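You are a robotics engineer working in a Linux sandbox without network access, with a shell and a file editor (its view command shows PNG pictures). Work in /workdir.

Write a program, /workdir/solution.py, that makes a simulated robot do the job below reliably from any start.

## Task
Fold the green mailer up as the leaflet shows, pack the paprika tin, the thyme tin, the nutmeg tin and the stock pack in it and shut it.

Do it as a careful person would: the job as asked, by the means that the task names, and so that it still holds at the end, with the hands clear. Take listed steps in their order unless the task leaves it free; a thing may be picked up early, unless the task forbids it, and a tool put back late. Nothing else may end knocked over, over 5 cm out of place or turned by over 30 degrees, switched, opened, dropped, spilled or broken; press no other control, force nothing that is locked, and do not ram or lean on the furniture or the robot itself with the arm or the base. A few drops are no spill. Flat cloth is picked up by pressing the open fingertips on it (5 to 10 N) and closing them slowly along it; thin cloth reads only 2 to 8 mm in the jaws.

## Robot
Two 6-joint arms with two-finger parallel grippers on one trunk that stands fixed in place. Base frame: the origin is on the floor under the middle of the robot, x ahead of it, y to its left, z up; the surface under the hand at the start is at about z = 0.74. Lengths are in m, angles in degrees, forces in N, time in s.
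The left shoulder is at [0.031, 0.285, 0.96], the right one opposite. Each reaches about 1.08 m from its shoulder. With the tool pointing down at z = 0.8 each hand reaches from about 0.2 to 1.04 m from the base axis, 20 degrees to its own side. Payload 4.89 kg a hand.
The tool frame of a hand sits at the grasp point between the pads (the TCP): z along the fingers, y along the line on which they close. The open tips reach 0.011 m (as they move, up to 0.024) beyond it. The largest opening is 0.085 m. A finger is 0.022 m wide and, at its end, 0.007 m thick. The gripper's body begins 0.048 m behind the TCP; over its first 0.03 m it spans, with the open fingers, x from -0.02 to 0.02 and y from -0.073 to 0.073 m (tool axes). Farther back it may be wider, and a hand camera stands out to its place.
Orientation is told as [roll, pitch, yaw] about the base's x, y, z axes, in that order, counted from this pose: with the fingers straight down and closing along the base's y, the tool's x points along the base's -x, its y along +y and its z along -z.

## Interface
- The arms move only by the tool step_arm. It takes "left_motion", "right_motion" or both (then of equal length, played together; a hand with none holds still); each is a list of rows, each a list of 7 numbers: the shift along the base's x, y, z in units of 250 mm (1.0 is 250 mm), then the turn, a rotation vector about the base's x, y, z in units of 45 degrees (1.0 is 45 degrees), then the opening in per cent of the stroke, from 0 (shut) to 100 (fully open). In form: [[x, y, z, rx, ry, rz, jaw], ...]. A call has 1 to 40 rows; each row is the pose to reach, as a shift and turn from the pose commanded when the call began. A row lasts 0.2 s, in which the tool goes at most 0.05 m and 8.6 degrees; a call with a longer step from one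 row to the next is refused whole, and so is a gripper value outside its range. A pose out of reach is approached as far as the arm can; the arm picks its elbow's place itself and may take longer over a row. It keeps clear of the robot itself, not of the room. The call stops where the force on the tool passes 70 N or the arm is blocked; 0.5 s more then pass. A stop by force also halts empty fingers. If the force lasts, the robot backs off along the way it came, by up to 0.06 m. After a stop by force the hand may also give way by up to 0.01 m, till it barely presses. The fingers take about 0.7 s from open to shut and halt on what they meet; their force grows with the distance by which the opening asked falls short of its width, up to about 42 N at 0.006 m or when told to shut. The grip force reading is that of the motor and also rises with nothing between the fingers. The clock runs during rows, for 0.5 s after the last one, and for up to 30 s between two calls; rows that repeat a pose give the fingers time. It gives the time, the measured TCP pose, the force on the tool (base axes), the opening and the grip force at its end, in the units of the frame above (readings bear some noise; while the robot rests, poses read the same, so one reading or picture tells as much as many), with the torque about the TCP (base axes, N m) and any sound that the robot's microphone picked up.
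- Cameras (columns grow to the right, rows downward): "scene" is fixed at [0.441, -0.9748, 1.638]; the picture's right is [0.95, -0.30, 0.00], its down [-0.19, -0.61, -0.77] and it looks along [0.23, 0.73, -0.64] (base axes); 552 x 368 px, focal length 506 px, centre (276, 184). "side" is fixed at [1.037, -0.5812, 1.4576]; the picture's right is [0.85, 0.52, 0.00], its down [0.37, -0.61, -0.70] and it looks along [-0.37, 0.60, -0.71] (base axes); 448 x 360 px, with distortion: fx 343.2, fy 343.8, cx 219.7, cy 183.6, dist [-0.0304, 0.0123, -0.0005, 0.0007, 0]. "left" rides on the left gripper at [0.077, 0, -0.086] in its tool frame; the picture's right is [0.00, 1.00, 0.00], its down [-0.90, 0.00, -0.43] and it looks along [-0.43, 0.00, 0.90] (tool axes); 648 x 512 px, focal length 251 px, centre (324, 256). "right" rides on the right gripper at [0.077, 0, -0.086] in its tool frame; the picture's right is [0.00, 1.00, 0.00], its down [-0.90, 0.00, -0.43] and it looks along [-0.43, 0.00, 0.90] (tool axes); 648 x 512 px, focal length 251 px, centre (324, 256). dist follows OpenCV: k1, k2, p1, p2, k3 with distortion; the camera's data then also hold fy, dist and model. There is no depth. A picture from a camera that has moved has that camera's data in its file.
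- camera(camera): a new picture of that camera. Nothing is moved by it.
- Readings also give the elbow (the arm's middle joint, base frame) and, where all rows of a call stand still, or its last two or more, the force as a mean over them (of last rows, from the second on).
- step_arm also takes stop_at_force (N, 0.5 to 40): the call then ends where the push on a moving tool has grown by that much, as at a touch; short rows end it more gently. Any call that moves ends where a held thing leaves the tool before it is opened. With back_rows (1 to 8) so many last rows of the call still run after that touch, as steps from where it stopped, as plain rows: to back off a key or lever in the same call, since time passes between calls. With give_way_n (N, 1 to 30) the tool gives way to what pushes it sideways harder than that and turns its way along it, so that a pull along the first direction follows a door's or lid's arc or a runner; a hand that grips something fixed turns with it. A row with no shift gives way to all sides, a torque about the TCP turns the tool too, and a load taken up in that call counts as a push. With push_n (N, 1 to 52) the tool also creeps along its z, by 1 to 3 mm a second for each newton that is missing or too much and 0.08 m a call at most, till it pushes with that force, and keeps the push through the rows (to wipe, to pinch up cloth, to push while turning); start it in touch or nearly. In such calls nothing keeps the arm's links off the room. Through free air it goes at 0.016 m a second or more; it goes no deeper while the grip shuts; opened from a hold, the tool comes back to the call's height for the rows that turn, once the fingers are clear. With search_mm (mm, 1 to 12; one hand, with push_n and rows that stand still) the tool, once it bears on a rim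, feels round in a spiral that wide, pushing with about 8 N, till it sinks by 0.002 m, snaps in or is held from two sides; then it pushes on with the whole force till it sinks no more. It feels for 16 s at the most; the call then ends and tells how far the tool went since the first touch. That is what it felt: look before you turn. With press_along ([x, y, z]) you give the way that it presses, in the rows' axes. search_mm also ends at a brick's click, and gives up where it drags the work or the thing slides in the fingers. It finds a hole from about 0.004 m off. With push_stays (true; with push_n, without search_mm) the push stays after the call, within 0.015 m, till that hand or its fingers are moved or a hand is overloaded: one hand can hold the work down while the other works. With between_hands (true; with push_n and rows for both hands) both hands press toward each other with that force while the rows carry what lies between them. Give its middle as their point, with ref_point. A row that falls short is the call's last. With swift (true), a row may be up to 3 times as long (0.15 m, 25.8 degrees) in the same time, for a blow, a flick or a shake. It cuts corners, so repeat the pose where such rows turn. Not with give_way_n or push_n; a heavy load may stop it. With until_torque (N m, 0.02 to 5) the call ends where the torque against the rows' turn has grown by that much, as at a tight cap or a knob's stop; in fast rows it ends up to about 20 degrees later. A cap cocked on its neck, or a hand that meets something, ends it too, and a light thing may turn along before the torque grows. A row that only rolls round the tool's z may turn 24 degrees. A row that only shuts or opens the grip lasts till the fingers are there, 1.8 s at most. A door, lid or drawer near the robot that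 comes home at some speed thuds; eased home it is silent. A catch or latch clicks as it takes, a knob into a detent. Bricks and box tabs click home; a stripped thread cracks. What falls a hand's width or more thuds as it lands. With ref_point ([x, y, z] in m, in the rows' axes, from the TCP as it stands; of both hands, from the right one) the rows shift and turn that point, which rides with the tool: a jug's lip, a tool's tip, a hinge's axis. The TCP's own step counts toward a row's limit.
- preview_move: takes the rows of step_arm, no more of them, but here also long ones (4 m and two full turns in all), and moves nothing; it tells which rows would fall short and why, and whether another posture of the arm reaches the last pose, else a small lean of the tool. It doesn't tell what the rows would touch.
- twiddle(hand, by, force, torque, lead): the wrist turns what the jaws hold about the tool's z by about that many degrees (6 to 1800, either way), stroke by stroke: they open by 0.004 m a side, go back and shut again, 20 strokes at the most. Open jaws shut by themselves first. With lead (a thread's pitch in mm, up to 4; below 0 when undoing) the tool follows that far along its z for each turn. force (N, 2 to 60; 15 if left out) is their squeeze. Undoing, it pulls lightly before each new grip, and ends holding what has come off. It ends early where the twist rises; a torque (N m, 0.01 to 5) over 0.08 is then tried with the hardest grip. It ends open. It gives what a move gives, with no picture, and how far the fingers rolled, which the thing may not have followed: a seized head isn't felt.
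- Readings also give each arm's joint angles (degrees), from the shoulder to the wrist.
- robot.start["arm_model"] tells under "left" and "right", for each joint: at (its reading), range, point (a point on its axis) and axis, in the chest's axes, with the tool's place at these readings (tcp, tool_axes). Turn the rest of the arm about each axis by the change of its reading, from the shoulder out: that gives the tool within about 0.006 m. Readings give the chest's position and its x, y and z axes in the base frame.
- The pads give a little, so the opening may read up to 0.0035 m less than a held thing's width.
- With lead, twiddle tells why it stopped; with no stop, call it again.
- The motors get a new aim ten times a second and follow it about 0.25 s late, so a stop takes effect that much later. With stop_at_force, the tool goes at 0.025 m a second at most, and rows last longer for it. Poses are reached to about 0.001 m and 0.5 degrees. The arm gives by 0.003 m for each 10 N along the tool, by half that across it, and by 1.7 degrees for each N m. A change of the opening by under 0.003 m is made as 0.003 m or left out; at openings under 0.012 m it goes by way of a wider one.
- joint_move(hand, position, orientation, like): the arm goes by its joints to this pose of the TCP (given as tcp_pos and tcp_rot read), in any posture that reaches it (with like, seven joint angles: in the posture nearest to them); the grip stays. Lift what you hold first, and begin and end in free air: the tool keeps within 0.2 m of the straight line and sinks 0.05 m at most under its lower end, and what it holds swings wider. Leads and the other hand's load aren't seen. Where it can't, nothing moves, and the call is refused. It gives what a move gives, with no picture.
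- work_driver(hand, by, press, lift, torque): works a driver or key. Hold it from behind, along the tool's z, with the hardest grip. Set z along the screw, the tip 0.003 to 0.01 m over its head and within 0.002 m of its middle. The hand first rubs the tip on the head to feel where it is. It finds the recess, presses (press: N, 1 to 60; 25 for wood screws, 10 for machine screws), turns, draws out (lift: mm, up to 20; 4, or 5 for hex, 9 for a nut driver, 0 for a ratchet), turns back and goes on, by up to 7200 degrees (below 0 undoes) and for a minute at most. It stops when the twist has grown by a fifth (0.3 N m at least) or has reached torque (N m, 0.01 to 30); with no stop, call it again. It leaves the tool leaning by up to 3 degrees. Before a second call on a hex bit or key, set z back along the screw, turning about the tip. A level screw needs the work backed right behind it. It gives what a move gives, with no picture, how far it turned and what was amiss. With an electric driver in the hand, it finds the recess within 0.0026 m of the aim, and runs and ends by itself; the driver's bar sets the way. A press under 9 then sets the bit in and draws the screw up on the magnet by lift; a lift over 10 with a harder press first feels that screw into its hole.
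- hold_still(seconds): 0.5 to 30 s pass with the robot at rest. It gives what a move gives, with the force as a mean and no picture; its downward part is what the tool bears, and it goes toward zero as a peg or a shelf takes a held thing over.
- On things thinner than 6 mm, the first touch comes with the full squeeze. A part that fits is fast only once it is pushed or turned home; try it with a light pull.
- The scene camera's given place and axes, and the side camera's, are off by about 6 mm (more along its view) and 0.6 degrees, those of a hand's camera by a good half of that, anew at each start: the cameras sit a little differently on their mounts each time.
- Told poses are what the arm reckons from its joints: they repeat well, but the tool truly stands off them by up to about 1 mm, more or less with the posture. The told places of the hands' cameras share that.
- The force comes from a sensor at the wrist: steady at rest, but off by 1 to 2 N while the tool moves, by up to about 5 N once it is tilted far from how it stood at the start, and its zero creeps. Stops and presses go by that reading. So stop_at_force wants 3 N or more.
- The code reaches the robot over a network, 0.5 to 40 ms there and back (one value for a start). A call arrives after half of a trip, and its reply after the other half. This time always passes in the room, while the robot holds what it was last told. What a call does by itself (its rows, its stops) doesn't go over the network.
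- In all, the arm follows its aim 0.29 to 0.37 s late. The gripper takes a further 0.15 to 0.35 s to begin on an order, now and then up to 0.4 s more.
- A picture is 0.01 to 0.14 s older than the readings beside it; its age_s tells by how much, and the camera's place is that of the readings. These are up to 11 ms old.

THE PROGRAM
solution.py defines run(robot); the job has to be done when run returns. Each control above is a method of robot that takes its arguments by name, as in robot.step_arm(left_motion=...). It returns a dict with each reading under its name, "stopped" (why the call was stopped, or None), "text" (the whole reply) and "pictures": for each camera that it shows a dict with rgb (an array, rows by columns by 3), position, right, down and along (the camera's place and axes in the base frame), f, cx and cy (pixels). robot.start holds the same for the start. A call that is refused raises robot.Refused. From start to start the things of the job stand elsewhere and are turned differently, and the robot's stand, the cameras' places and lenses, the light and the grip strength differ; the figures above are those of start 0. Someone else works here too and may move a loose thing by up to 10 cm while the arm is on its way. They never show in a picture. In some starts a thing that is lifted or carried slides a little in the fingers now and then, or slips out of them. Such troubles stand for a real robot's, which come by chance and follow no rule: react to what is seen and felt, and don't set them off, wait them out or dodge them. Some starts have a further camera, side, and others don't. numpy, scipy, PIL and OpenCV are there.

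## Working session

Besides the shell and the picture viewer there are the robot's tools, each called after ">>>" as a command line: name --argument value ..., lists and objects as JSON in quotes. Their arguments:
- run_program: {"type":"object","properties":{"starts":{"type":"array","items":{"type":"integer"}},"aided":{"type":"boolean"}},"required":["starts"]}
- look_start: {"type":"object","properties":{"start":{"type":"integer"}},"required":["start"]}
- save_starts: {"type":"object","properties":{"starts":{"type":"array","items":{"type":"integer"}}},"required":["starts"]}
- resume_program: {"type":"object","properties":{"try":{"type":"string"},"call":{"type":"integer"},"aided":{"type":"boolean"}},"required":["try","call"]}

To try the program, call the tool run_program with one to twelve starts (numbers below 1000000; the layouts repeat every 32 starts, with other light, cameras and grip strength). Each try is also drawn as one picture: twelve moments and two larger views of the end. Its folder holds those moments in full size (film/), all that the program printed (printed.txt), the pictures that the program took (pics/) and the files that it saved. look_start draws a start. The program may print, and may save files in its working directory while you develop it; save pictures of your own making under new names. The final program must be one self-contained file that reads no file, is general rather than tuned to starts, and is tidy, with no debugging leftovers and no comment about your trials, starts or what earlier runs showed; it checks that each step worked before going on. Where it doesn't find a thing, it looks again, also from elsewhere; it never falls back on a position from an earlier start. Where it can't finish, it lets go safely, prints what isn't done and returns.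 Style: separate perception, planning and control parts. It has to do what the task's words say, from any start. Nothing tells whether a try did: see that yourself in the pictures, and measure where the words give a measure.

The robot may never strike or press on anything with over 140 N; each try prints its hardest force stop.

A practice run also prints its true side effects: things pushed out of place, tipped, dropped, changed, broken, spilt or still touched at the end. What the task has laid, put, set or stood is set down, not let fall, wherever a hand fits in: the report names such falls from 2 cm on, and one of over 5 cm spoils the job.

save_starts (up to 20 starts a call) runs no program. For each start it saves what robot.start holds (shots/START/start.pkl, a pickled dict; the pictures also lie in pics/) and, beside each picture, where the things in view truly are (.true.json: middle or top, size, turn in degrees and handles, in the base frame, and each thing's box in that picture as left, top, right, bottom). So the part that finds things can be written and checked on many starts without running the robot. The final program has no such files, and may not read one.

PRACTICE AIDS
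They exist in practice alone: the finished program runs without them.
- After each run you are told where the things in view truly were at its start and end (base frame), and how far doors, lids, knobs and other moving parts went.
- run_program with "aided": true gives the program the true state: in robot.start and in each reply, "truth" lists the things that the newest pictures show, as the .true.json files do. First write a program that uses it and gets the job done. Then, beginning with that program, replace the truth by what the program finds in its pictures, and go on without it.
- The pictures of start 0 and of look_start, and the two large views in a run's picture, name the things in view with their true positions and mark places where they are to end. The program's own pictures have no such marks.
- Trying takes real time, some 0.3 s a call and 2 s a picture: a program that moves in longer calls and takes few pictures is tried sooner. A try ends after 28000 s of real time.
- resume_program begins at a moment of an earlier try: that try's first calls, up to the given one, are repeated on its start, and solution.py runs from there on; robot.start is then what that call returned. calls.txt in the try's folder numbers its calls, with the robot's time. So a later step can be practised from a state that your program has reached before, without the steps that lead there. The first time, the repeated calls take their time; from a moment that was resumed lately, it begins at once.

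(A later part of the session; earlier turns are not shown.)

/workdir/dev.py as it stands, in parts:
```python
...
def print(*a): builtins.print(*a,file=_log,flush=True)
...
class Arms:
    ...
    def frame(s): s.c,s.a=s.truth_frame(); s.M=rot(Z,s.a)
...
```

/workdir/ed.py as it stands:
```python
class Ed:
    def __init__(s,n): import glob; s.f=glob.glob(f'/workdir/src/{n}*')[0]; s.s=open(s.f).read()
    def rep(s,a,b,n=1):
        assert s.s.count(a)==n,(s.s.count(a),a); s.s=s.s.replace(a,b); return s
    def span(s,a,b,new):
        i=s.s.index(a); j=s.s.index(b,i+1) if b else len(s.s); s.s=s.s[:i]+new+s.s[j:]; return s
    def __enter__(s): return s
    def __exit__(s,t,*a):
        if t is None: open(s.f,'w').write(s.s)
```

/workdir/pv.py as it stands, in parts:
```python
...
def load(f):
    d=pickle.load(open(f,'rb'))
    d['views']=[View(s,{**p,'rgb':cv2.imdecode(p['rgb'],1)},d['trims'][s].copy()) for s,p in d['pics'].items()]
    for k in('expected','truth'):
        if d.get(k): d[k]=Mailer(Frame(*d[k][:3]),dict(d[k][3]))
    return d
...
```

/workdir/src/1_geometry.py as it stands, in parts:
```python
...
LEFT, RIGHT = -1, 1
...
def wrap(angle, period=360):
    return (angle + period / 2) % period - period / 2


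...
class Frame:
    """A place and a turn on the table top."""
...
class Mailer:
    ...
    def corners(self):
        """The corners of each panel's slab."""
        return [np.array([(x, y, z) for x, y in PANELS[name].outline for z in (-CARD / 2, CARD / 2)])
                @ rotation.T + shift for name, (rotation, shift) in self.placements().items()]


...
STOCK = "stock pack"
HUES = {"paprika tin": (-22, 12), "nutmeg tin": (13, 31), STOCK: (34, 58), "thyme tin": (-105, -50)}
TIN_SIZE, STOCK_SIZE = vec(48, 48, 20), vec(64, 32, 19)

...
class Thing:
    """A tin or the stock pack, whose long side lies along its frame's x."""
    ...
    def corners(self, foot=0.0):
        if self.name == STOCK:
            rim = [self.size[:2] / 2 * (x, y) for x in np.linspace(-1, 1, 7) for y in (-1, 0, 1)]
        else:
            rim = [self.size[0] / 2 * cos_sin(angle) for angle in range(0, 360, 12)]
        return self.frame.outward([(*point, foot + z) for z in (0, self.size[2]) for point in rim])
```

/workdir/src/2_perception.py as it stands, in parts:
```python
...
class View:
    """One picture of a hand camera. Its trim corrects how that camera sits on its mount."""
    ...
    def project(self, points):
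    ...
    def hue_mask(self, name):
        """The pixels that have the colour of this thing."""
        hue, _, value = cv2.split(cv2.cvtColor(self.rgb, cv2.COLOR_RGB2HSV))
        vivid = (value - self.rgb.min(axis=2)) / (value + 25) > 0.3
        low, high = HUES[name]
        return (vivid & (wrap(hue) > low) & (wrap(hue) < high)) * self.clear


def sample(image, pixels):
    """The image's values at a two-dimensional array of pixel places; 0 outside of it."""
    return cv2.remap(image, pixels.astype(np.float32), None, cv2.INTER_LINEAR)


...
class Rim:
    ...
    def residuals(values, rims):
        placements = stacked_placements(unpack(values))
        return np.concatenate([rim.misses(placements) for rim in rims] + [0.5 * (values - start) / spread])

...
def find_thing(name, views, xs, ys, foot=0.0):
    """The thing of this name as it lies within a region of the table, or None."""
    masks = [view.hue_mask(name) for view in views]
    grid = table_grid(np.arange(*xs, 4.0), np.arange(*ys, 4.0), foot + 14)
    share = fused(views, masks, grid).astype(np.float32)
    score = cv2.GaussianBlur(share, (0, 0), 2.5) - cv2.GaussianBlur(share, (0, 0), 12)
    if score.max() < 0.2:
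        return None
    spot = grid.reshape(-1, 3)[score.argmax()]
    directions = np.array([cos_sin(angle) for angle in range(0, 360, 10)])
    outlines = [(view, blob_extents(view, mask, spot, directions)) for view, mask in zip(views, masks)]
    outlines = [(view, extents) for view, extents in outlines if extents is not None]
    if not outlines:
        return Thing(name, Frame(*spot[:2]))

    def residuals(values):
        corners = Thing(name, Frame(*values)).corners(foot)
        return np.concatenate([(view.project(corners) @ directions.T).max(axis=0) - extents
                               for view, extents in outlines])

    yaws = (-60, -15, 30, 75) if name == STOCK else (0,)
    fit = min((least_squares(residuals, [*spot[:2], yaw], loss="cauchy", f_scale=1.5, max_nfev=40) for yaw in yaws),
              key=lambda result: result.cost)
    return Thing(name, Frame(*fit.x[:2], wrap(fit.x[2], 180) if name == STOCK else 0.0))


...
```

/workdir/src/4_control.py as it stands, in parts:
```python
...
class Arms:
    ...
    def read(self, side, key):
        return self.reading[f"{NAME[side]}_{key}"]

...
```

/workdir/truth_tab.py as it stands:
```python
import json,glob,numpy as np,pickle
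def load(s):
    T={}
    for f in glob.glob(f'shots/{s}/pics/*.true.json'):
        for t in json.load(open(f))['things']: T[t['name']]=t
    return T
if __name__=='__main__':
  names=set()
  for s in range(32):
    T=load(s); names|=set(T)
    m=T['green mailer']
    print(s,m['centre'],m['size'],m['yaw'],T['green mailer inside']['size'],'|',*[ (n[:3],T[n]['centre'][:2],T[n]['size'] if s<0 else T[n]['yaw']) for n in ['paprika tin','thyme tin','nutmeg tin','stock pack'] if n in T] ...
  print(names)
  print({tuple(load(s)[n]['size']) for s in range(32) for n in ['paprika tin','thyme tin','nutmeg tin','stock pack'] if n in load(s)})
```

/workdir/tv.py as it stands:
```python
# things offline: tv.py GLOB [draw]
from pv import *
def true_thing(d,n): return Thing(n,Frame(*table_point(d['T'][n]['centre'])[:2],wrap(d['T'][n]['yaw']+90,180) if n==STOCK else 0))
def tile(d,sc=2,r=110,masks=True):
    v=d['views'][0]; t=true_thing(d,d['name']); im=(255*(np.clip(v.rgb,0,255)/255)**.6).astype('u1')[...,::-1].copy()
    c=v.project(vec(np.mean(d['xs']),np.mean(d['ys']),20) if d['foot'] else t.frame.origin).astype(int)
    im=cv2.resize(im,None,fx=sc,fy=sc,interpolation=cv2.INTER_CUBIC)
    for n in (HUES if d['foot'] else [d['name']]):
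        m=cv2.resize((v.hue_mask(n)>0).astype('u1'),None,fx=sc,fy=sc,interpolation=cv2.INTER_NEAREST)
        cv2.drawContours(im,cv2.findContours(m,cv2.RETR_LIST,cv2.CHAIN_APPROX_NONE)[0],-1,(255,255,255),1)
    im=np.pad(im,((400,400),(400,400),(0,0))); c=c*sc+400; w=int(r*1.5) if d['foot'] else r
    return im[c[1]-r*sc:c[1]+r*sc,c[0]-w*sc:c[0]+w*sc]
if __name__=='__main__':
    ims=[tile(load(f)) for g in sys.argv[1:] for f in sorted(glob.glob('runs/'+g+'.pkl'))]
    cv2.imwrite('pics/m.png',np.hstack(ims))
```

```bash
cd /workdir && for s in 044_start1 044_start4 045_start32 045_start44 045_start48 045_start52; do echo "## $s"; sed -n '/=== 8/,/=== 9/p' runs/$s/log.txt | cut -c1-150 | head -14; done
```

```text
## 044_start1
=== 8 fold the lid's tuck and wings #344 t591 wall 812
#345 holding t593 l(-99,-24,73)F(0,-1,2)w0 M(0,1,0.2)
#346 holding t595 l(-99,-24,64)F(0,-0,3)w0 M(0,1,0.2)
#348 fold_tuck t601 r(59,60,204)F(0,-0,1)w50 M(0,1,-0.1)
#349 fold_tuck t602 r(59,61,204)F(0,-0,1)w3 M(0,0,-0.3)
#350 fold_tuck t608 r(59,30,166)F(-2,-1,4)w3 M(0,1,-0.1) T=104
#352 fold_tuck t615 r(59,33,188)F(-1,-1,2)w3 M(0,1,-0.1) T=63
#353 fold_tuck t618 r(169,33,187)F(0,-0,2)w30 M(0,1,0.0)
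LOOK #357 ag 0.83 at(15,697,5.2) err(0.3,-0.3,-0.0) L=3/1? T=76/59?
#358 holding t625 l(-98,-25,74)F(0,-1,2)w0 M(-0,0,-0.1) T=59
#359 holding t627 l(-98,-25,64)F(1,-0,3)w0 M(-0,0,-0.1)
#361 fold_wing t633 r(124,105,110)F(0,-0,1)w50 M(-0,0,-0.0)
#362 fold_wing t637 r(78,51,110)F(2,0,1)w50 M(1,-1,-0.9) tilt1 RW=124
#363 fold_wing t639 r(66,42,110)F(2,-0,1)w36 M(1,-1,-0.9) RW=134
## 044_start4
=== 8 fold the lid's tuck and wings #327 t595 wall 840
#328 holding t598 l(-99,-25,73)F(1,-0,1)w0 M(-0,1,-0.0)
#329 holding t599 l(-99,-25,64)F(2,-1,2)w0 M(-0,1,-0.0)
#331 fold_tuck t605 r(57,60,204)F(3,3,3)w50 M(-0,1,0.0)
#332 fold_tuck t607 r(58,59,205)F(2,3,5)w3 M(-0,1,0.0)
#333 fold_tuck t612 r(58,30,167)F(3,3,3)w3 M(-0,2,0.3) T=104
#335 fold_tuck t620 r(58,33,188)F(4,2,4)w3 M(-0,2,-0.0) T=63
#336 fold_tuck t622 r(170,32,188)F(3,3,3)w30 M(-0,2,-0.0)
LOOK #340 ag 0.85 at(14,640,5.1) err(0.1,-1.0,0.1) L=3/1? T=59/59?
#341 holding t628 l(-99,-25,73)F(1,-0,1)w0 M(-0,1,-0.1) T=59
#342 holding t630 l(-99,-25,64)F(1,-0,2)w0 M(-0,1,-0.1)
#344 fold_wing t635 r(124,104,111)F(3,3,2)w50 M(-0,1,-0.1)
#345 fold_wing t640 r(77,50,111)F(6,3,2)w51 M(-0,0,-0.9) tilt1 RW=122
#346 fold_wing t641 r(66,42,110)F(3,3,2)w37 M(-0,0,-0.4) RW=132
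## 045_start32
=== 8 fold the lid's tuck and wings #371 t639 wall 989
#372 holding t642 l(-99,-25,74)F(2,1,2)w0 M(2,0,-0.1)
#373 holding t644 l(-99,-25,62)F(1,1,2)w0 M(3,0,0.0)
#375 fold_tuck t649 r(58,61,204)F(5,-1,0)w50 M(11,0,0.7)
#376 fold_tuck t651 r(59,60,204)F(3,1,7)w3 M(11,1,0.2)
#377 fold_tuck t656 r(58,32,167)F(7,-1,1)w3 M(10,38,0.2) tilt2 L=13 T=88
#379 fold_tuck t663 r(59,34,188)F(6,0,1)w3 M(10,33,-0.1) tilt2 T=48
#380 fold_tuck t665 r(171,33,188)F(4,-1,0)w30 M(13,27,-2.2)
LOOK #384 ag 0.82 at(22,669,3.2) err(-0.9,-0.2,0.2) L=6/2? T=48/48?
#385 holding t672 l(-99,-25,73)F(0,1,2)w0 M(1,0,-0.1) L=2
#386 holding t674 l(-99,-25,64)F(1,1,2)w0 M(1,0,-0.1)
#388 fold_tuck t679 r(59,38,194)F(4,-1,0)w50 M(1,0,-0.1)
#389 fold_tuck t680 r(58,38,193)F(1,-1,0)w3 M(1,0,-0.1)
#390 fold_tuck t684 r(59,35,158)F(5,-4,5)w3 M(1,0,-0.3) T=123 RW=-29
## 045_start44
=== 8 fold the lid's tuck and wings #385 t678 wall 979
#386 holding t681 l(-99,-25,74)F(-0,-0,-1)w0 M(-0,0,0.2)
#387 holding t683 l(-99,-25,64)F(-1,-0,-0)w0 M(-0,0,0.4)
#389 fold_tuck t689 r(59,61,205)F(-3,-3,2)w50 M(-0,0,0.3)
#390 fold_tuck t690 r(58,60,205)F(-3,-3,4)w3 M(-0,0,0.3)
#391 fold_tuck t696 r(58,31,167)F(-1,-4,2)w3 M(-0,0,0.1) T=104
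#393 fold_tuck t704 r(58,33,188)F(-0,-3,4)w3 M(-0,1,0.4) T=63
#394 fold_tuck t706 r(169,33,188)F(-3,-3,2)w30 M(-0,1,0.4)
LOOK #398 ag 0.75 at(15,641,5.0) err(0.9,-0.5,-0.2) L=4/0? T=76/60?
#399 holding t713 l(-98,-25,73)F(0,-1,-0)w0 M(-1,1,0.3) T=60
#400 holding t715 l(-99,-25,64)F(0,0,0)w0 M(-1,1,0.3)
#402 fold_wing t720 r(124,104,111)F(-2,-2,0)w50 M(-1,1,0.3)
#403 fold_wing t724 r(77,50,110)F(-1,-2,1)w50 M(-1,-0,-0.0) tilt1 RW=120
#404 fold_wing t725 r(67,42,111)F(-1,-2,1)w36 M(-1,1,-0.0) RW=130
## 045_start48
=== 8 fold the lid's tuck and wings #367 t645 wall 1006
#368 holding t647 l(-98,-25,73)F(0,-1,-0)w0 M(1,1,0.4)
#369 holding t649 l(-99,-25,63)F(-0,-1,0)w0 M(1,1,0.4)
#371 fold_tuck t655 r(59,61,204)F(2,1,1)w50 M(2,1,0.3)
#372 fold_tuck t657 r(58,60,204)F(2,0,2)w3 M(2,1,0.3)
#373 fold_tuck t662 r(59,31,166)F(1,-1,2)w3 M(2,1,0.3) T=104
#375 fold_tuck t669 r(59,34,188)F(1,0,1)w3 M(2,1,0.3) T=63
#376 fold_tuck t671 r(170,33,188)F(1,1,1)w30 M(2,1,0.2)
LOOK #380 ag 0.78 at(13,640,5.0) err(-0.3,-0.4,-0.0) L=3/0? T=58/60?
#381 holding t679 l(-99,-25,73)F(1,-1,-0)w0 M(0,0,-0.0) T=60
#382 holding t681 l(-99,-25,63)F(-0,-1,0)w0 M(0,0,-0.0)
#384 fold_wing t687 r(124,106,110)F(2,0,2)w50 M(0,0,-0.0)
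#385 fold_wing t691 r(77,51,111)F(4,0,2)w50 M(1,-1,-0.8) tilt1 RW=124
#386 fold_wing t692 r(67,43,110)F(3,1,1)w36 M(1,0,-0.3) RW=134
## 045_start52
=== 8 fold the lid's tuck and wings #369 t636 wall 944
#370 holding t639 l(-99,-25,73)F(-1,-0,0)w0 M(-0,-0,0.1)
#371 holding t641 l(-99,-25,64)F(-1,-0,2)w0 M(-0,-0,0.1)
#373 fold_tuck t647 r(59,61,204)F(-1,-1,-0)w50 M(-0,-0,0.1)
#374 fold_tuck t648 r(59,61,204)F(-4,-2,-0)w3 M(-0,-0,0.1)
#375 fold_tuck t654 r(58,31,166)F(-4,-3,-1)w3 M(0,1,0.1) T=104
#377 fold_tuck t661 r(58,33,187)F(-1,-2,-1)w3 M(0,2,0.2) T=63
#378 fold_tuck t664 r(170,34,188)F(-1,-2,-0)w30 M(0,2,0.2)
LOOK #382 ag 0.87 at(14,699,5.1) err(0.1,0.3,-0.1) L=3/-0? T=76/60?
#383 holding t671 l(-99,-26,74)F(-1,-0,1)w0 M(-0,-0,0.2) T=60
#384 holding t673 l(-99,-25,64)F(-2,0,2)w0 M(-0,-0,0.2)
#386 fold_wing t678 r(125,104,111)F(-1,-1,-1)w50 M(-0,-0,0.3)
#387 fold_wing t682 r(78,50,110)F(1,-1,-0)w50 M(1,-1,-0.9) tilt1 RW=123
#388 fold_wing t685 r(67,42,110)F(1,-1,-0)w36 M(1,-1,-0.4) RW=133
```

```bash
cd /workdir && sed -n '/=== 7/,/=== 8/p' runs/045_start44/log.txt | cut -c1-170 | sed -n '30,90p'; grep -c "left the tool" runs/04[45]*/log.txt; grep -h "Dropped" -B3 -A3 runs/045_start44/log.txt | head -5
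```

```text
#320 pack t586 r(210,-37,150)F(-2,-2,1)w85 M(-1,0,0.3)
  see #323 thyme -469,564,0 err 0,9,0
#324 grip t590 l(-489,-39,35)F(-0,0,-0)w72 M(-1,0,0.1)
#325 grip t592 l(-489,-36,13)F(-0,0,-0)w72 M(-1,0,0.1)
#326 grip t594 l(-489,-35,8)F(0,-0,0)w47 M(-1,0,0.1)
   stopped #327 stopped in row 4 (left hand): the held thing left the tool; the commanded pose is now the measured one
   !! Dropped('a thing slipped out of the fingers')
#327 deliver t595 l(-414,-35,32)F(-0,0,-1)w43 M(-1,0,0.1)
#328 deliver t597 l(-413,-35,34)F(-0,-0,-0)w54 M(-1,0,0.1)
#329 deliver t598 l(-414,-35,60)F(0,-0,-1)w54 M(-1,0,0.1)
  see #331 papri -37,652,0 err 8,-5,0
  see #331 nutme 75,636,0 err 3,9,0
  see #331 thyme None true -421,560
#332 pack t603 l(-220,-1,151)F(1,0,-1)w85 M(-1,0,0.3)
  see #335 thyme -416,564,0 err 5,4,0
LOOK #338 ag 0.82 at(15,640,4.9) err(0.5,-0.4,-0.3)
  see #341 thyme -416,560,0 err 5,0,0
#342 grip t615 l(-436,-48,35)F(-0,0,-0)w72 M(-1,0,0.1)
#343 grip t616 l(-436,-44,13)F(0,1,-0)w72 M(-1,0,0.1)
#344 grip t619 l(-436,-43,8)F(0,-0,0)w48 M(-1,0,0.1)
   stopped #345 stopped in row 10 (left hand): the held thing left the tool; the commanded pose is now the measured one
   !! Dropped('a thing slipped out of the fingers')
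#345 deliver t621 l(-211,-29,56)F(0,0,-1)w43 M(-1,0,0.3)
#346 deliver t623 l(-211,-29,58)F(0,-0,-1)w54 M(-1,0,0.3)
#347 deliver t624 l(-210,-29,68)F(-0,-0,-1)w54 M(-1,0,0.3)
  see #349 papri -37,648,0 err 8,-9,0
  see #349 nutme 75,632,0 err 3,5,0
  see #349 thyme None true -251,584
#350 pack t629 l(-220,-1,150)F(0,-0,-1)w85 M(-1,0,0.3)
  see #353 thyme -252,592,0 err -1,8,0
LOOK #356 ag 0.82 at(14,640,5.0) err(0.2,-0.3,-0.2)
  see #359 thyme -251,592,0 err 0,8,0
#360 grip t641 l(-270,-30,35)F(0,0,-0)w72 M(-0,0,0.2)
#361 grip t643 l(-269,-26,14)F(-0,-0,-0)w72 M(-0,0,0.2)
#362 grip t645 l(-269,-25,8)F(-0,-0,0)w48 M(-0,0,0.2)
#363 deliver t648 l(-17,-26,25)F(0,-0,-0)w48 M(-0,0,0.2)
#364 deliver t650 l(-17,-26,11)F(0,-0,-0)w48 M(-0,0,0.2)
#365 deliver t652 l(-17,-26,12)F(0,-0,-0)w54 M(-0,0,0.2)
#366 deliver t653 l(-17,-27,60)F(-0,0,-1)w54 M(-0,0,0.2)
  see #368 papri -38,648,0 err 7,-9,0
  see #368 nutme 74,628,0 err 2,1,0
  see #368 thyme 1,606,0 err 1,1,0
#369 pack t657 l(-219,-1,150)F(0,0,-1)w85 M(-0,0,0.2)
  see #372 stock 375,615,-0 err 0,1,-0
#373 grip t661 r(356,-65,34)F(-1,0,2)w85 M(-0,0,0.2)
#374 grip t662 r(357,-59,13)F(-0,-0,2)w85 M(-0,0,0.2)
#375 grip t664 r(357,-56,7)F(-0,-0,3)w63 M(-0,0,0.2)
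#376 deliver t668 r(21,34,24)F(-0,0,1)w63 M(-0,0,-0.0)
#377 deliver t670 r(22,34,10)F(-1,-0,2)w63 M(-0,0,-0.0)
#378 deliver t672 r(22,34,12)F(-1,-0,1)w70 M(-0,0,-0.0)
#379 deliver t673 r(22,33,65)F(-0,-1,1)w70 M(-0,0,-0.0)
  see #381 papri -38,648,0 err 7,-9,0
  see #381 nutme 70,640,0 err -2,13,0
  see #381 thyme None true 0,605
  see #381 stock 33,677,6 err -0,2,1
#382 pack t677 r(209,-38,150)F(-2,-0,1)w85 M(-0,0,0.2)
LOOK #385 ag 0.83 at(14,640,4.9) err(0.3,-0.4,-0.2)
=== 8 fold the lid's tuck and wings #385 t678 wall 979
runs/044_start1/log.txt:4
runs/044_start4/log.txt:6
runs/045_start32/log.txt:4
runs/045_start43/log.txt:0
runs/045_start44/log.txt:6
runs/045_start48/log.txt:3
runs/045_start52/log.txt:5
runs/045_start54/log.txt:3
#325 grip t592 l(-489,-36,13)F(-0,0,-0)w72 M(-1,0,0.1)
#326 grip t594 l(-489,-35,8)F(0,-0,0)w47 M(-1,0,0.1)
   stopped #327 stopped in row 4 (left hand): the held thing left the tool; the commanded pose is now the measured one
   !! Dropped('a thing slipped out of the fingers')
#327 deliver t595 l(-414,-35,32)F(-0,0,-1)w43 M(-1,0,0.1)
```

```bash
cd /workdir && python3 tv.py '045_start54/thingt_328' '045_start54/thingn_302'
```

```text
(no output)
```

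View /workdir/pics/m.png

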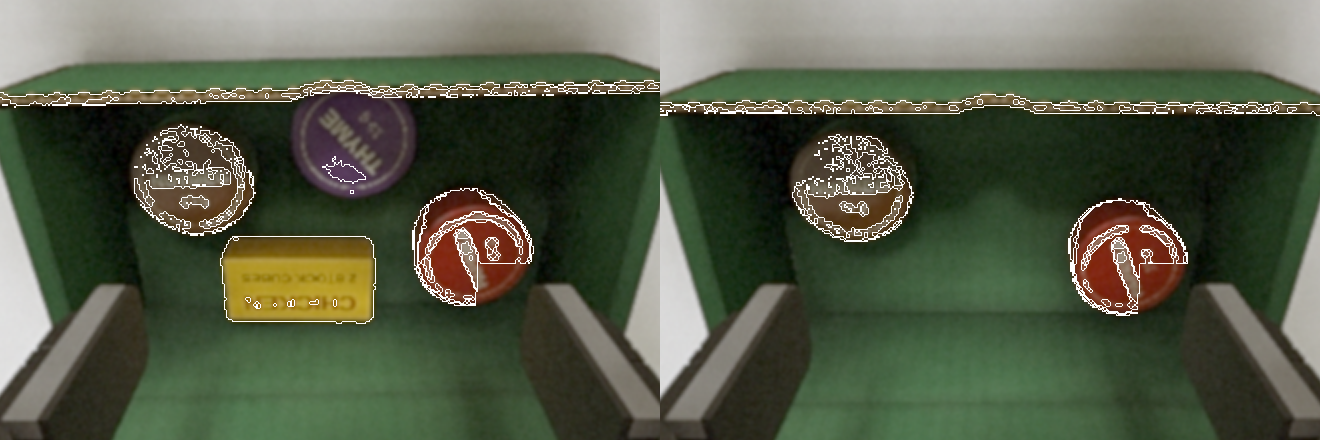

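```bash
cd /workdir; grep -h "see #" runs/04[45]*/log.txt | awk '{print $3, $4, $5, $6}' | grep -v None | awk '{split($2,a,","); print $1, $2, $4}' | head -0; grep -h "see #" runs/044_start1/log.txt runs/045_start52/log.txt | cut -c1-60 | paste - - | column -t | head -50
```

```text
bash: column: command not found
```

```bash
cd /workdir && cat > te.py <<'EOF'
# evaluate find_thing on saved single-view pictures
from tv import *
import collections
files=sorted(f for g in (sys.argv[1:] or ['04[45]*']) for f in glob.glob('runs/'+g+'/thing?_*.pkl'))
res=collections.defaultdict(list)
for f in files:
    d=load(f); n=d['name']
    if n not in d['T']: continue
    t=true_thing(d,n)
    if not (d['xs'][0]+20<t.frame.x<d['xs'][1]-20 and d['ys'][0]<t.frame.y<d['ys'][1]): 
        g=find_thing(n,d['views'],d['xs'],d['ys'],d['foot'])
        if g: print('FALSE',f,g)
        continue
    g=find_thing(n,d['views'],d['xs'],d['ys'],d['foot'])
    e=(*(g.place-t.place),wrap(g.frame.yaw-t.frame.yaw,180)) if g else (99,99,0)
    res[n,bool(d['foot'])].append((f,e))
for k,v in sorted(res.items()):
    E=np.array([e for f,e in v]); r=np.hypot(E[:,0],E[:,1])
    print(k,len(v),'median %.1f'%np.median(r),'mean',np.round(np.median(E,0),1),'worst',' '.join('%s(%.0f,%.0f,%.0f)'%(v[i][0][7:].replace('_start','_').replace('thing','')[:-4],*E[i]) for i in np.argsort(-r)[:4]))
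EOF
python3 te.py
```

```text
('nutmeg tin', False) 14 median 2.2 mean [-0.9  1.9  0. ] worst 5_32/n_325(-1,3,0) 5_52/n_323(-2,3,0) 5_54/n_289(-2,2,0) 5_32/n_328(-1,3,0)
('nutmeg tin', True) 23 median 10.9 mean [-1.7 10.2  0. ] worst 4_1/n_314(-2,16,0) 5_48/n_363(-5,14,0) 5_52/n_336(3,14,0) 5_52/n_365(-1,14,0)
('paprika tin', False) 10 median 1.9 mean [-0.7  1.8  0. ] worst 5_54/p_272(-2,3,0) 5_52/p_306(-2,2,0) 5_32/p_308(-2,3,0) 5_44/p_289(0,3,0)
('paprika tin', True) 30 median 10.1 mean [ 5.7 -8.9  0. ] worst 5_54/p_328(8,-10,0) 5_32/p_367(4,-12,0) 5_32/p_341(4,-12,0) 4_1/p_297(8,-9,0)
('stock pack', False) 16 median 1.6 mean [-1.2  0.6  0.1] worst 5_54/s_319(-2,2,1) 5_52/s_353(-2,2,-1) 5_43/s_021(-2,1,0) 5_54/s_021(-2,0,-1)
('stock pack', True) 7 median 1.5 mean [-0.3  1.5 -0.4] worst 5_54/s_328(-2,3,-0) 5_32/s_367(-1,3,-0) 5_44/s_381(-0,2,1) 4_1/s_340(-0,1,1)
('thyme tin', False) 21 median 4.7 mean [-0.8  4.6  0. ] worst 5_44/t_323(0,9,0) 5_54/t_306(4,8,0) 5_44/t_359(0,8,0) 5_43/t_038(-1,6,0)
('thyme tin', True) 14 median 13.2 mean [-0.4 11.5  0. ] worst 4_1/t_340(99,99,0) 5_44/t_381(99,99,0) 5_54/t_328(99,99,0) 5_48/t_363(99,99,0)
```

```bash
cd /workdir && cat > ts.py <<'EOF'
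from tv import *
import collections
files=sorted(glob.glob('runs/04[45]*/thing?_*.pkl'))
S=collections.defaultdict(list)
for f in files:
    d=load(f); n=d['name']; v=d['views'][0]
    if n not in d['T']: continue
    t=true_thing(d,n)
    if not (d['xs'][0]+20<t.frame.x<d['xs'][1]-20 and d['ys'][0]<t.frame.y<d['ys'][1]): continue
    m=np.zeros(v.clear.shape,np.uint8); cv2.fillConvexPoly(m,cv2.convexHull(np.round(v.project(t.corners(d['foot']))).astype(np.int32)),1)
    top=np.zeros_like(m); c=t.corners(d['foot']); cv2.fillConvexPoly(top,cv2.convexHull(np.round(v.project(c[len(c)//2:])).astype(np.int32)),1)
    rgb=cv2.GaussianBlur(v.rgb,(0,0),1.0); hue,_,val=cv2.split(cv2.cvtColor(rgb,cv2.COLOR_RGB2HSV)); ch=(val-rgb.min(2))/(val+12)
    k=np.ones((5,5))
    for tag,sel in(('top',cv2.erode(top,k)>0),('side',(cv2.erode(m,k)>0)&(cv2.dilate(top,k)==0)),('around',(cv2.dilate(m,np.ones((31,31)))>0)&(cv2.dilate(m,np.ones((9,9)))==0))):
        sel=sel&(v.clear>0)
        if sel.sum()>20: S[n,bool(d['foot']),tag].append(np.c_[wrap(hue[sel]),ch[sel],val[sel]])
for k,v in sorted(S.items()):
    a=np.vstack(v); p=np.percentile(a,[5,25,50,75,95],axis=0)
    print(k[0][:5],k[1],k[2].ljust(6),'hue',p[:,0].round(),'chroma',p[:,1].round(2),'val',p[:,2].round())
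EOF
python3 ts.py; python3 tv.py '045_start44/thingt_323' '045_start54/thingt_306' '045_start32/thingn_325' '045_start54/thingp_272'
```

```text
nutme False around hue [23. 36. 40. 44. 50.] chroma [0.01 0.04 0.07 0.12 0.17] val [100. 125. 151. 181. 233.]
nutme False side   hue [22. 23. 24. 26. 28.] chroma [0.28 0.41 0.49 0.54 0.57] val [ 57.  65.  76.  89. 103.]
nutme False top    hue [22. 23. 25. 26. 29.] chroma [0.21 0.41 0.52 0.6  0.68] val [ 71.  87.  98. 117. 155.]
nutme True around hue [ 36.  98. 112. 118. 127.] chroma [0.07 0.26 0.36 0.41 0.5 ] val [ 2.  8. 32. 68. 99.]
nutme True side   hue [ 38.  69.  84.  94. 108.] chroma [0.14 0.21 0.28 0.38 0.49] val [ 4.  6.  9. 20. 40.]
nutme True top    hue [22. 24. 27. 31. 36.] chroma [0.28 0.38 0.45 0.58 0.68] val [ 22.  35.  53. 109. 148.]
papri False around hue [-93.  11.  26.  36.  43.] chroma [0.   0.01 0.02 0.04 0.12] val [124. 174. 189. 206. 222.]
papri False side   hue [ 6.  7.  8.  9. 11.] chroma [0.45 0.64 0.7  0.72 0.73] val [ 82. 100. 115. 130. 147.]
papri False top    hue [ 5.  7.  7.  8. 10.] chroma [0.32 0.58 0.71 0.78 0.82] val [145. 167. 175. 187. 199.]
papri True around hue [ 68. 106. 111. 117. 124.] chroma [0.19 0.28 0.33 0.36 0.4 ] val [ 6. 14. 30. 45. 70.]
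papri True side   hue [ 6.  8. 10. 13. 24.] chroma [0.54 0.64 0.69 0.73 0.77] val [24. 33. 42. 52. 69.]
papri True top    hue [ 6.  7.  9. 11. 16.] chroma [0.45 0.69 0.76 0.82 0.85] val [ 64.  81.  96. 109. 130.]
stock False around hue [19. 38. 41. 43. 72.] chroma [0.   0.03 0.09 0.16 0.24] val [ 90. 121. 144. 186. 219.]
stock False side   hue [36. 38. 39. 40. 41.] chroma [0.61 0.75 0.78 0.79 0.81] val [ 81.  96. 107. 119. 139.]
stock False top    hue [38. 42. 44. 45. 46.] chroma [0.7  0.76 0.79 0.82 0.85] val [126. 148. 163. 185. 214.]
stock True around hue [-31. 101. 109. 113. 119.] chroma [0.26 0.31 0.34 0.37 0.58] val [13. 22. 31. 42. 58.]
stock True side   hue [36. 37. 37. 38. 40.] chroma [0.63 0.7  0.74 0.77 0.8 ] val [30. 43. 52. 61. 72.]
stock True top    hue [37. 42. 44. 45. 46.] chroma [0.77 0.81 0.83 0.84 0.86] val [105. 123. 135. 148. 161.]
thyme False around hue [-120.  -27.   29.   41.   55.] chroma [0.   0.01 0.01 0.03 0.09] val [135. 181. 196. 208. 221.]
thyme False side   hue [-83. -78. -67. -53. -25.] chroma [0.12 0.19 0.25 0.3  0.35] val [ 68.  79.  91. 108. 131.]
thyme False top    hue [-87. -86. -83. -80. -67.] chroma [0.15 0.31 0.41 0.48 0.53] val [ 98. 127. 142. 154. 181.]
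thyme True around hue [ 10.  72. 108. 117. 125.] chroma [0.08 0.28 0.36 0.4  0.66] val [  5.  24.  52.  71. 133.]
thyme True side   hue [ -7.  33.  56. 109. 122.] chroma [0.11 0.3  0.39 0.42 0.47] val [  8.  22.  53.  80. 100.]
thyme True top    hue [-88. -81. -67. -29.  31.] chroma [0.14 0.22 0.29 0.43 0.53] val [ 20.  33.  75. 113. 145.]
```

View /workdir/pics/m.png

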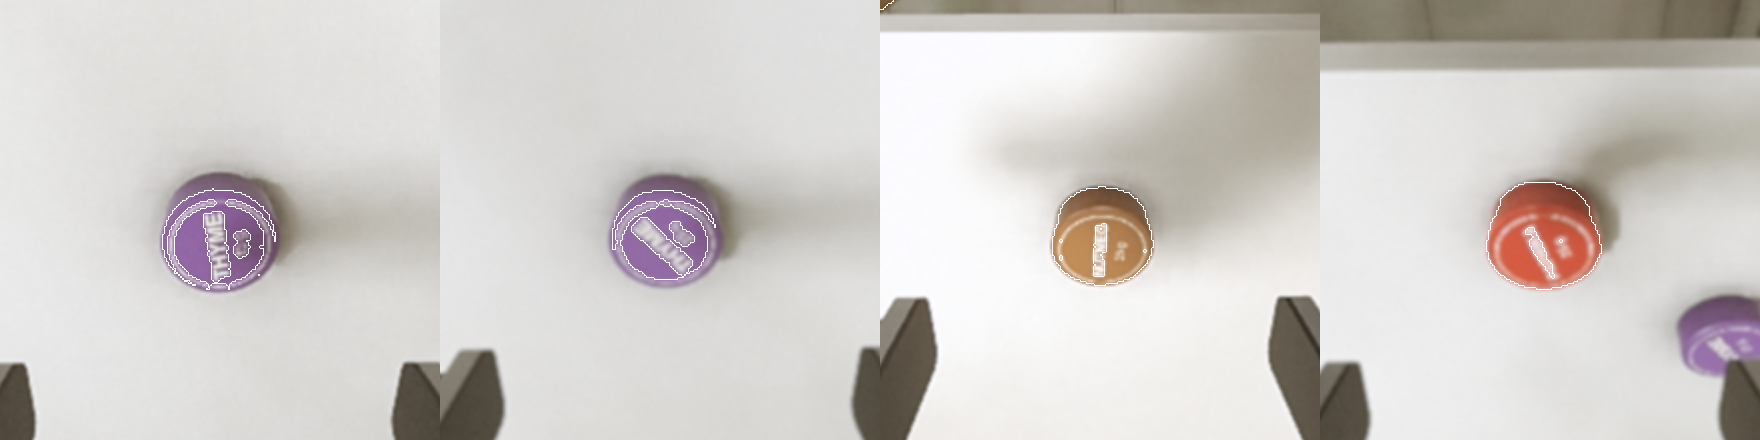

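```bash
cd /workdir && python3 - <<'EOF'
from ed import Ed
with Ed(1) as e:
    e.rep('''HUES = {"paprika tin": (-22, 12), "nutmeg tin": (13, 31), STOCK: (34, 58), "thyme tin": (-105, -50)}
''','''# The range of each thing's hue, and its least saturation.
COLOURS = {"paprika tin": (-15, 15, 0.3), "nutmeg tin": (17, 35, 0.27), "thyme tin": (-115, -25, 0.14), STOCK: (36, 58, 0.5)}
''')
with Ed(2) as e:
    e.span('''        hue, _, value = cv2.split(cv2.cvtColor(self.rgb''','''

def sample(''','''        rgb = cv2.GaussianBlur(self.rgb, (0, 0), 0.8)
        hue, _, value = cv2.split(cv2.cvtColor(rgb, cv2.COLOR_RGB2HSV))
        low, high, least = COLOURS[name]
        vivid = value - rgb.min(axis=2) > least * (value + 12)
        return (vivid & (wrap(hue) > low) & (wrap(hue) < high)) * self.clear
''')
    e.span('''    def residuals(values):
        corners = Thing(name''','''    yaws = (-60''','''    def residuals(values):
        """A blob covers the thing's top, and as much of its side as is not lost in the shade."""
        corners, misses = Thing(name, Frame(*values)).corners(foot), []
        for view, extents in outlines:
            bottom, top = (reach.max(axis=0) for reach in np.split(view.project(corners) @ directions.T, 2))
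            misses.append(extents - np.clip(extents, top, np.maximum(top, bottom)))
        return np.concatenate(misses)

''')
import re
for f in ('src/4_control.py','tv.py','mock.py'):
    s=open(f).read(); open(f,'w').write(s.replace('HUES','COLOURS'))
EOF
python3 te.py; ls runs/045_start52/pics | head -8; cat runs/045_start52/pics/$(ls runs/045_start52/pics | grep json | sed -n 6p) | head -c 600; ls runs/045_start52/state* | head -3
```

```text
('nutmeg tin', False) 14 median 1.5 mean [-1.3  0.7  0. ] worst 5_54/n_031(-2,0,0) 5_54/n_289(-2,1,0) 5_32/n_031(-2,1,0) 5_52/n_323(-2,0,0)
('nutmeg tin', True) 23 median 7.9 mean [-0.6  6.2  0. ] worst 5_48/n_337(11,2,0) 5_54/n_328(-2,11,0) 4_4/n_310(10,-2,0) 5_52/n_365(3,10,0)
('paprika tin', False) 10 median 1.3 mean [-0.9  0.7  0. ] worst 5_52/p_306(-2,1,0) 5_54/p_272(-2,0,0) 5_32/p_308(-2,1,0) 5_48/p_041(-1,1,0)
('paprika tin', True) 30 median 9.9 mean [ 4.  -8.9  0. ] worst 4_1/p_297(8,-9,0) 5_44/p_302(8,-9,0) 5_44/p_331(8,-9,0) 5_44/p_319(8,-9,0)
('stock pack', False) 16 median 1.5 mean [-0.9 -1.  -0.4] worst 4_4/s_314(-0,-4,-0) 5_48/s_354(-0,-3,-1) 5_44/s_372(0,-3,1) 5_52/s_356(-1,-2,0)
('stock pack', True) 7 median 2.5 mean [-0.7  2.4  0.7] worst 5_54/s_328(-3,3,-0) 5_32/s_367(-1,3,-0) 5_52/s_365(-1,3,1) 5_48/s_363(-1,2,1)
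('thyme tin', False) 21 median 1.6 mean [-1.1  0.9  0. ] worst 5_52/t_021(-2,2,0) 5_54/t_306(-2,-1,0) 5_52/t_340(-2,1,0) 5_43/t_038(-1,2,0)
('thyme tin', True) 14 median 2.8 mean [-1.2  1.9  0. ] worst 5_48/t_363(1,9,0) 5_52/t_365(-4,7,0) 5_54/t_328(1,7,0) 5_44/t_381(4,6,0)
000_left.json
000_left.png
000_right.json
000_right.png
000_scene.json
000_scene.png
000_side.json
000_side.png
{"position": [0.7311, -0.3088, 1.1072], "right": [-1.0, -0.0011, 0.0029], "down": [-0.0008, 0.9955, 0.0948], "along": [-0.0029, 0.0948, -0.9955], "f": 251.0, "cx": 324.0, "cy": 256.0, "age_s": 0.035}runs/045_start52/state_000.pkl
runs/045_start52/state_018.pkl
runs/045_start52/state_054.pkl
```

```bash
cd /workdir && sed -i 's/STOCK: (36, 58, 0.5)/STOCK: (36, 58, 0.4)/' src/1_geometry.py && python3 te.py | grep stock; ls runs/045_start52/pics | grep png | sed -n '5,16p' | tr '\n' ' '; head -8 runs/045_start52/calls.txt; cat > tt.py <<'EOF'
# evaluate find_thing on the survey's table views
from tv import *
import json
for run in sorted(glob.glob('runs/'+(sys.argv[1] if len(sys.argv)>1 else '04[45]*'))):
    st=pickle.load(open(sorted(glob.glob(run+'/state_*.pkl'))[1],'rb')); V=[]
    for f in sorted(glob.glob(run+'/pics/*.json'))[:12]:
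        if '/000_' in f: continue
        side=LEFT if 'left' in f else RIGHT; p=json.load(open(f)); p['rgb']=cv2.imread(f[:-4]+'png')[...,::-1]; V.append(View(side,p,st['trims'][side]))
    s=run[5:]; ey=st['edge'][1]
    for n in COLOURS:
        t=true_thing(st,n); s+=' | '+n[:3]
        for vs in (V[:4],V[:2]):
            g=find_thing(n,vs,(-620,620),(ey,ey+460)); s+=' None' if g is None else ' (%.0f,%.0f,%.0f)'%(*(g.place-t.place),wrap(g.frame.yaw-t.frame.yaw,180))
    print(s)
EOF
python3 tt.py
```

```text
('stock pack', False) 16 median 1.5 mean [-0.9 -0.6 -0.1] worst 4_4/s_314(-0,-3,-0) 5_48/s_354(-1,-3,-1) 5_44/s_372(0,-2,0) 5_43/s_021(-2,0,-1)
('stock pack', True) 7 median 1.4 mean [-0.2  1.4 -0.6] worst 5_54/s_328(-2,3,-1) 5_32/s_367(-1,2,-1) 5_44/s_381(-0,2,1) 5_52/s_365(-0,1,-3)
002_left.png 003_right.png 006_left.png 007_right.png 010_left.png 011_right.png 013_left.png 014_right.png 017_left.png 018_right.png 020_left.png 021_right.png 1 3.3 s step_arm
2 3.3 s camera
3 3.4 s camera
4 7.7 s step_arm
5 7.7 s camera
6 7.7 s camera
7 22.0 s step_arm
8 22.0 s camera
044_start1 | pap (2,1,0) (3,1,0) | nut (-2,-1,0) (-2,-2,0) | thy (-2,-0,0) (-8,-2,0) | sto (-2,-1,1) (-2,-1,1)
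044_start4 | pap (-0,-0,0) (1,0,0) | nut (-1,-0,0) (-1,-1,0) | thy (2,1,0) (2,1,0) | sto (8,49,25) (4,30,-65)
045_start32 | pap (-0,1,0) (1,2,0) | nut (-4,3,0) (-4,4,0) | thy (-1,-1,0) None | sto (-3,-2,1) (-3,-3,1)
045_start43 | pap (-2,0,0) (-9,3,0) | nut (-1,5,0) (9,4,0) | thy (0,1,0) (1,2,0) | sto (-2,2,-0) (-16,-10,4)
045_start44 | pap (2,2,0) (2,2,0) | nut (-0,1,0) (-1,-0,0) | thy (2,1,0) (3,2,0) | sto (0,1,1) (5,6,-26)
045_start48 | pap (18,-9,0) None | nut (-1,2,0) (2,-10,0) | thy (0,-0,0) (2,0,0) | sto (-2,0,-22) None
045_start52 | pap (0,2,0) (0,2,0) | nut (-1,2,0) (0,1,0) | thy (-1,1,0) (0,2,0) | sto (0,2,1) (-5,9,48)
045_start54 | pap (-1,1,0) (0,2,0) | nut (-3,-8,0) (9,-16,0) | thy (-0,0,0) (0,1,0) | sto (-2,3,1) (-1,1,49)
```

```bash
cd /workdir && python3 - <<'EOF'
from tv import *
import json
ims=[]
for run,n,k in (('runs/044_start4',STOCK,4),('runs/045_start48','paprika tin',4)):
    st=pickle.load(open(sorted(glob.glob(run+'/state_*.pkl'))[1],'rb')); t=true_thing(st,n); print(t)
    for f in [f for f in sorted(glob.glob(run+'/pics/*.json')) if '/000_' not in f][:k]:
        side=LEFT if 'left' in f else RIGHT
        if side*t.frame.x<0: continue
        p=json.load(open(f)); p['rgb']=cv2.imread(f[:-4]+'png')[...,::-1]; v=View(side,p,st['trims'][side])
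        im=np.clip(v.rgb,0,255).astype('u1')[...,::-1].copy(); m=(v.hue_mask(n)>0).astype('u1')
        cv2.drawContours(im,cv2.findContours(m,cv2.RETR_LIST,cv2.CHAIN_APPROX_NONE)[0],-1,(255,0,0),1)
        cv2.circle(im,tuple(v.project(t.frame.origin+10*Z).astype(int)),30,(0,0,255),1); ims.append(im)
cv2.imwrite('pics/m.png',cv2.resize(np.vstack([np.hstack(ims[:2]),np.hstack(ims[2:])]),None,fx=.8,fy=.8,interpolation=cv2.INTER_AREA))
EOF
```

```text
Thing(name='stock pack', frame=Frame(x=np.float64(192.0), y=np.float64(601.0), yaw=65.0))
Thing(name='paprika tin', frame=Frame(x=np.float64(-162.0), y=np.float64(915.0), yaw=0))
```

View /workdir/pics/m.png

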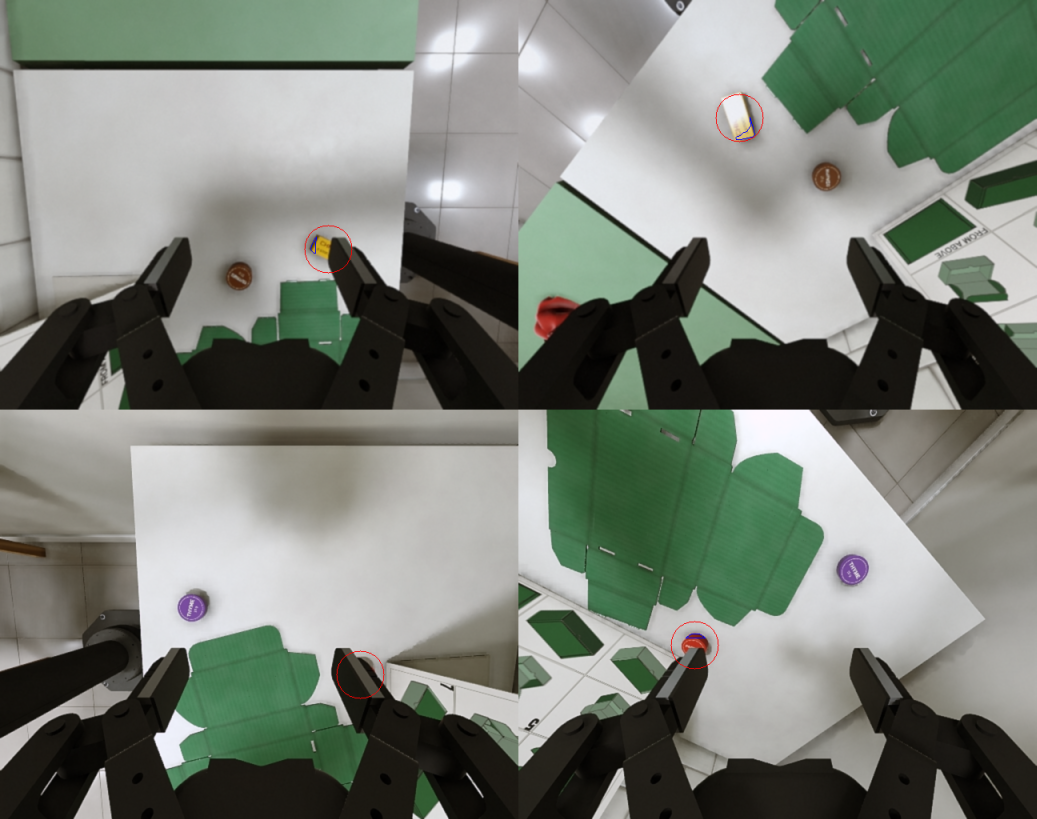

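```bash
cd /workdir && cat truth_tab.py | head -20; python3 - <<'EOF'
import glob,json,numpy as np,collections
P=collections.defaultdict(list)
for d in sorted(glob.glob('shots/*')):
    seen={}
    for f in glob.glob(d+'/pics/*.true.json'):
        t=json.load(open(f)); t=t['things'] if isinstance(t,dict) else t
        for x in t:
            if not x['name'].startswith('green mailer') and 'centre' in x: seen[x['name']]=x['centre']
    for n,c in seen.items(): P[n].append((-c[1],c[0],c[2]))
for n,v in P.items():
    v=np.array(v); print(n,len(v),v.min(0).round(2),v.max(0).round(2))
EOF
```

```text
import json,glob,numpy as np,pickle
def load(s):
    T={}
    for f in glob.glob(f'shots/{s}/pics/*.true.json'):
        for t in json.load(open(f))['things']: T[t['name']]=t
    return T
if __name__=='__main__':
  names=set()
  for s in range(32):
    T=load(s); names|=set(T)
    m=T['green mailer']
    print(s,m['centre'],m['size'],m['yaw'],T['green mailer inside']['size'],'|',*[ (n[:3],T[n]['centre'][:2],T[n]['size'] if s<0 else T[n]['yaw']) for n in ['paprika tin','thyme tin','nutmeg tin','stock pack'] if n in T])
  print(names)
  print({tuple(load(s)[n]['size']) for s in range(32) for n in ['paprika tin','thyme tin','nutmeg tin','stock pack'] if n in load(s)})
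paprika tin 32 [-0.46  0.53  0.75] [-0.15  0.92  0.75]
thyme tin 32 [-0.5   0.55  0.75] [-0.15  0.94  0.75]
nutmeg tin 32 [0.1  0.52 0.75] [0.42 0.9  0.75]
stock pack 32 [0.06 0.52 0.75] [0.43 0.96 0.75]
```

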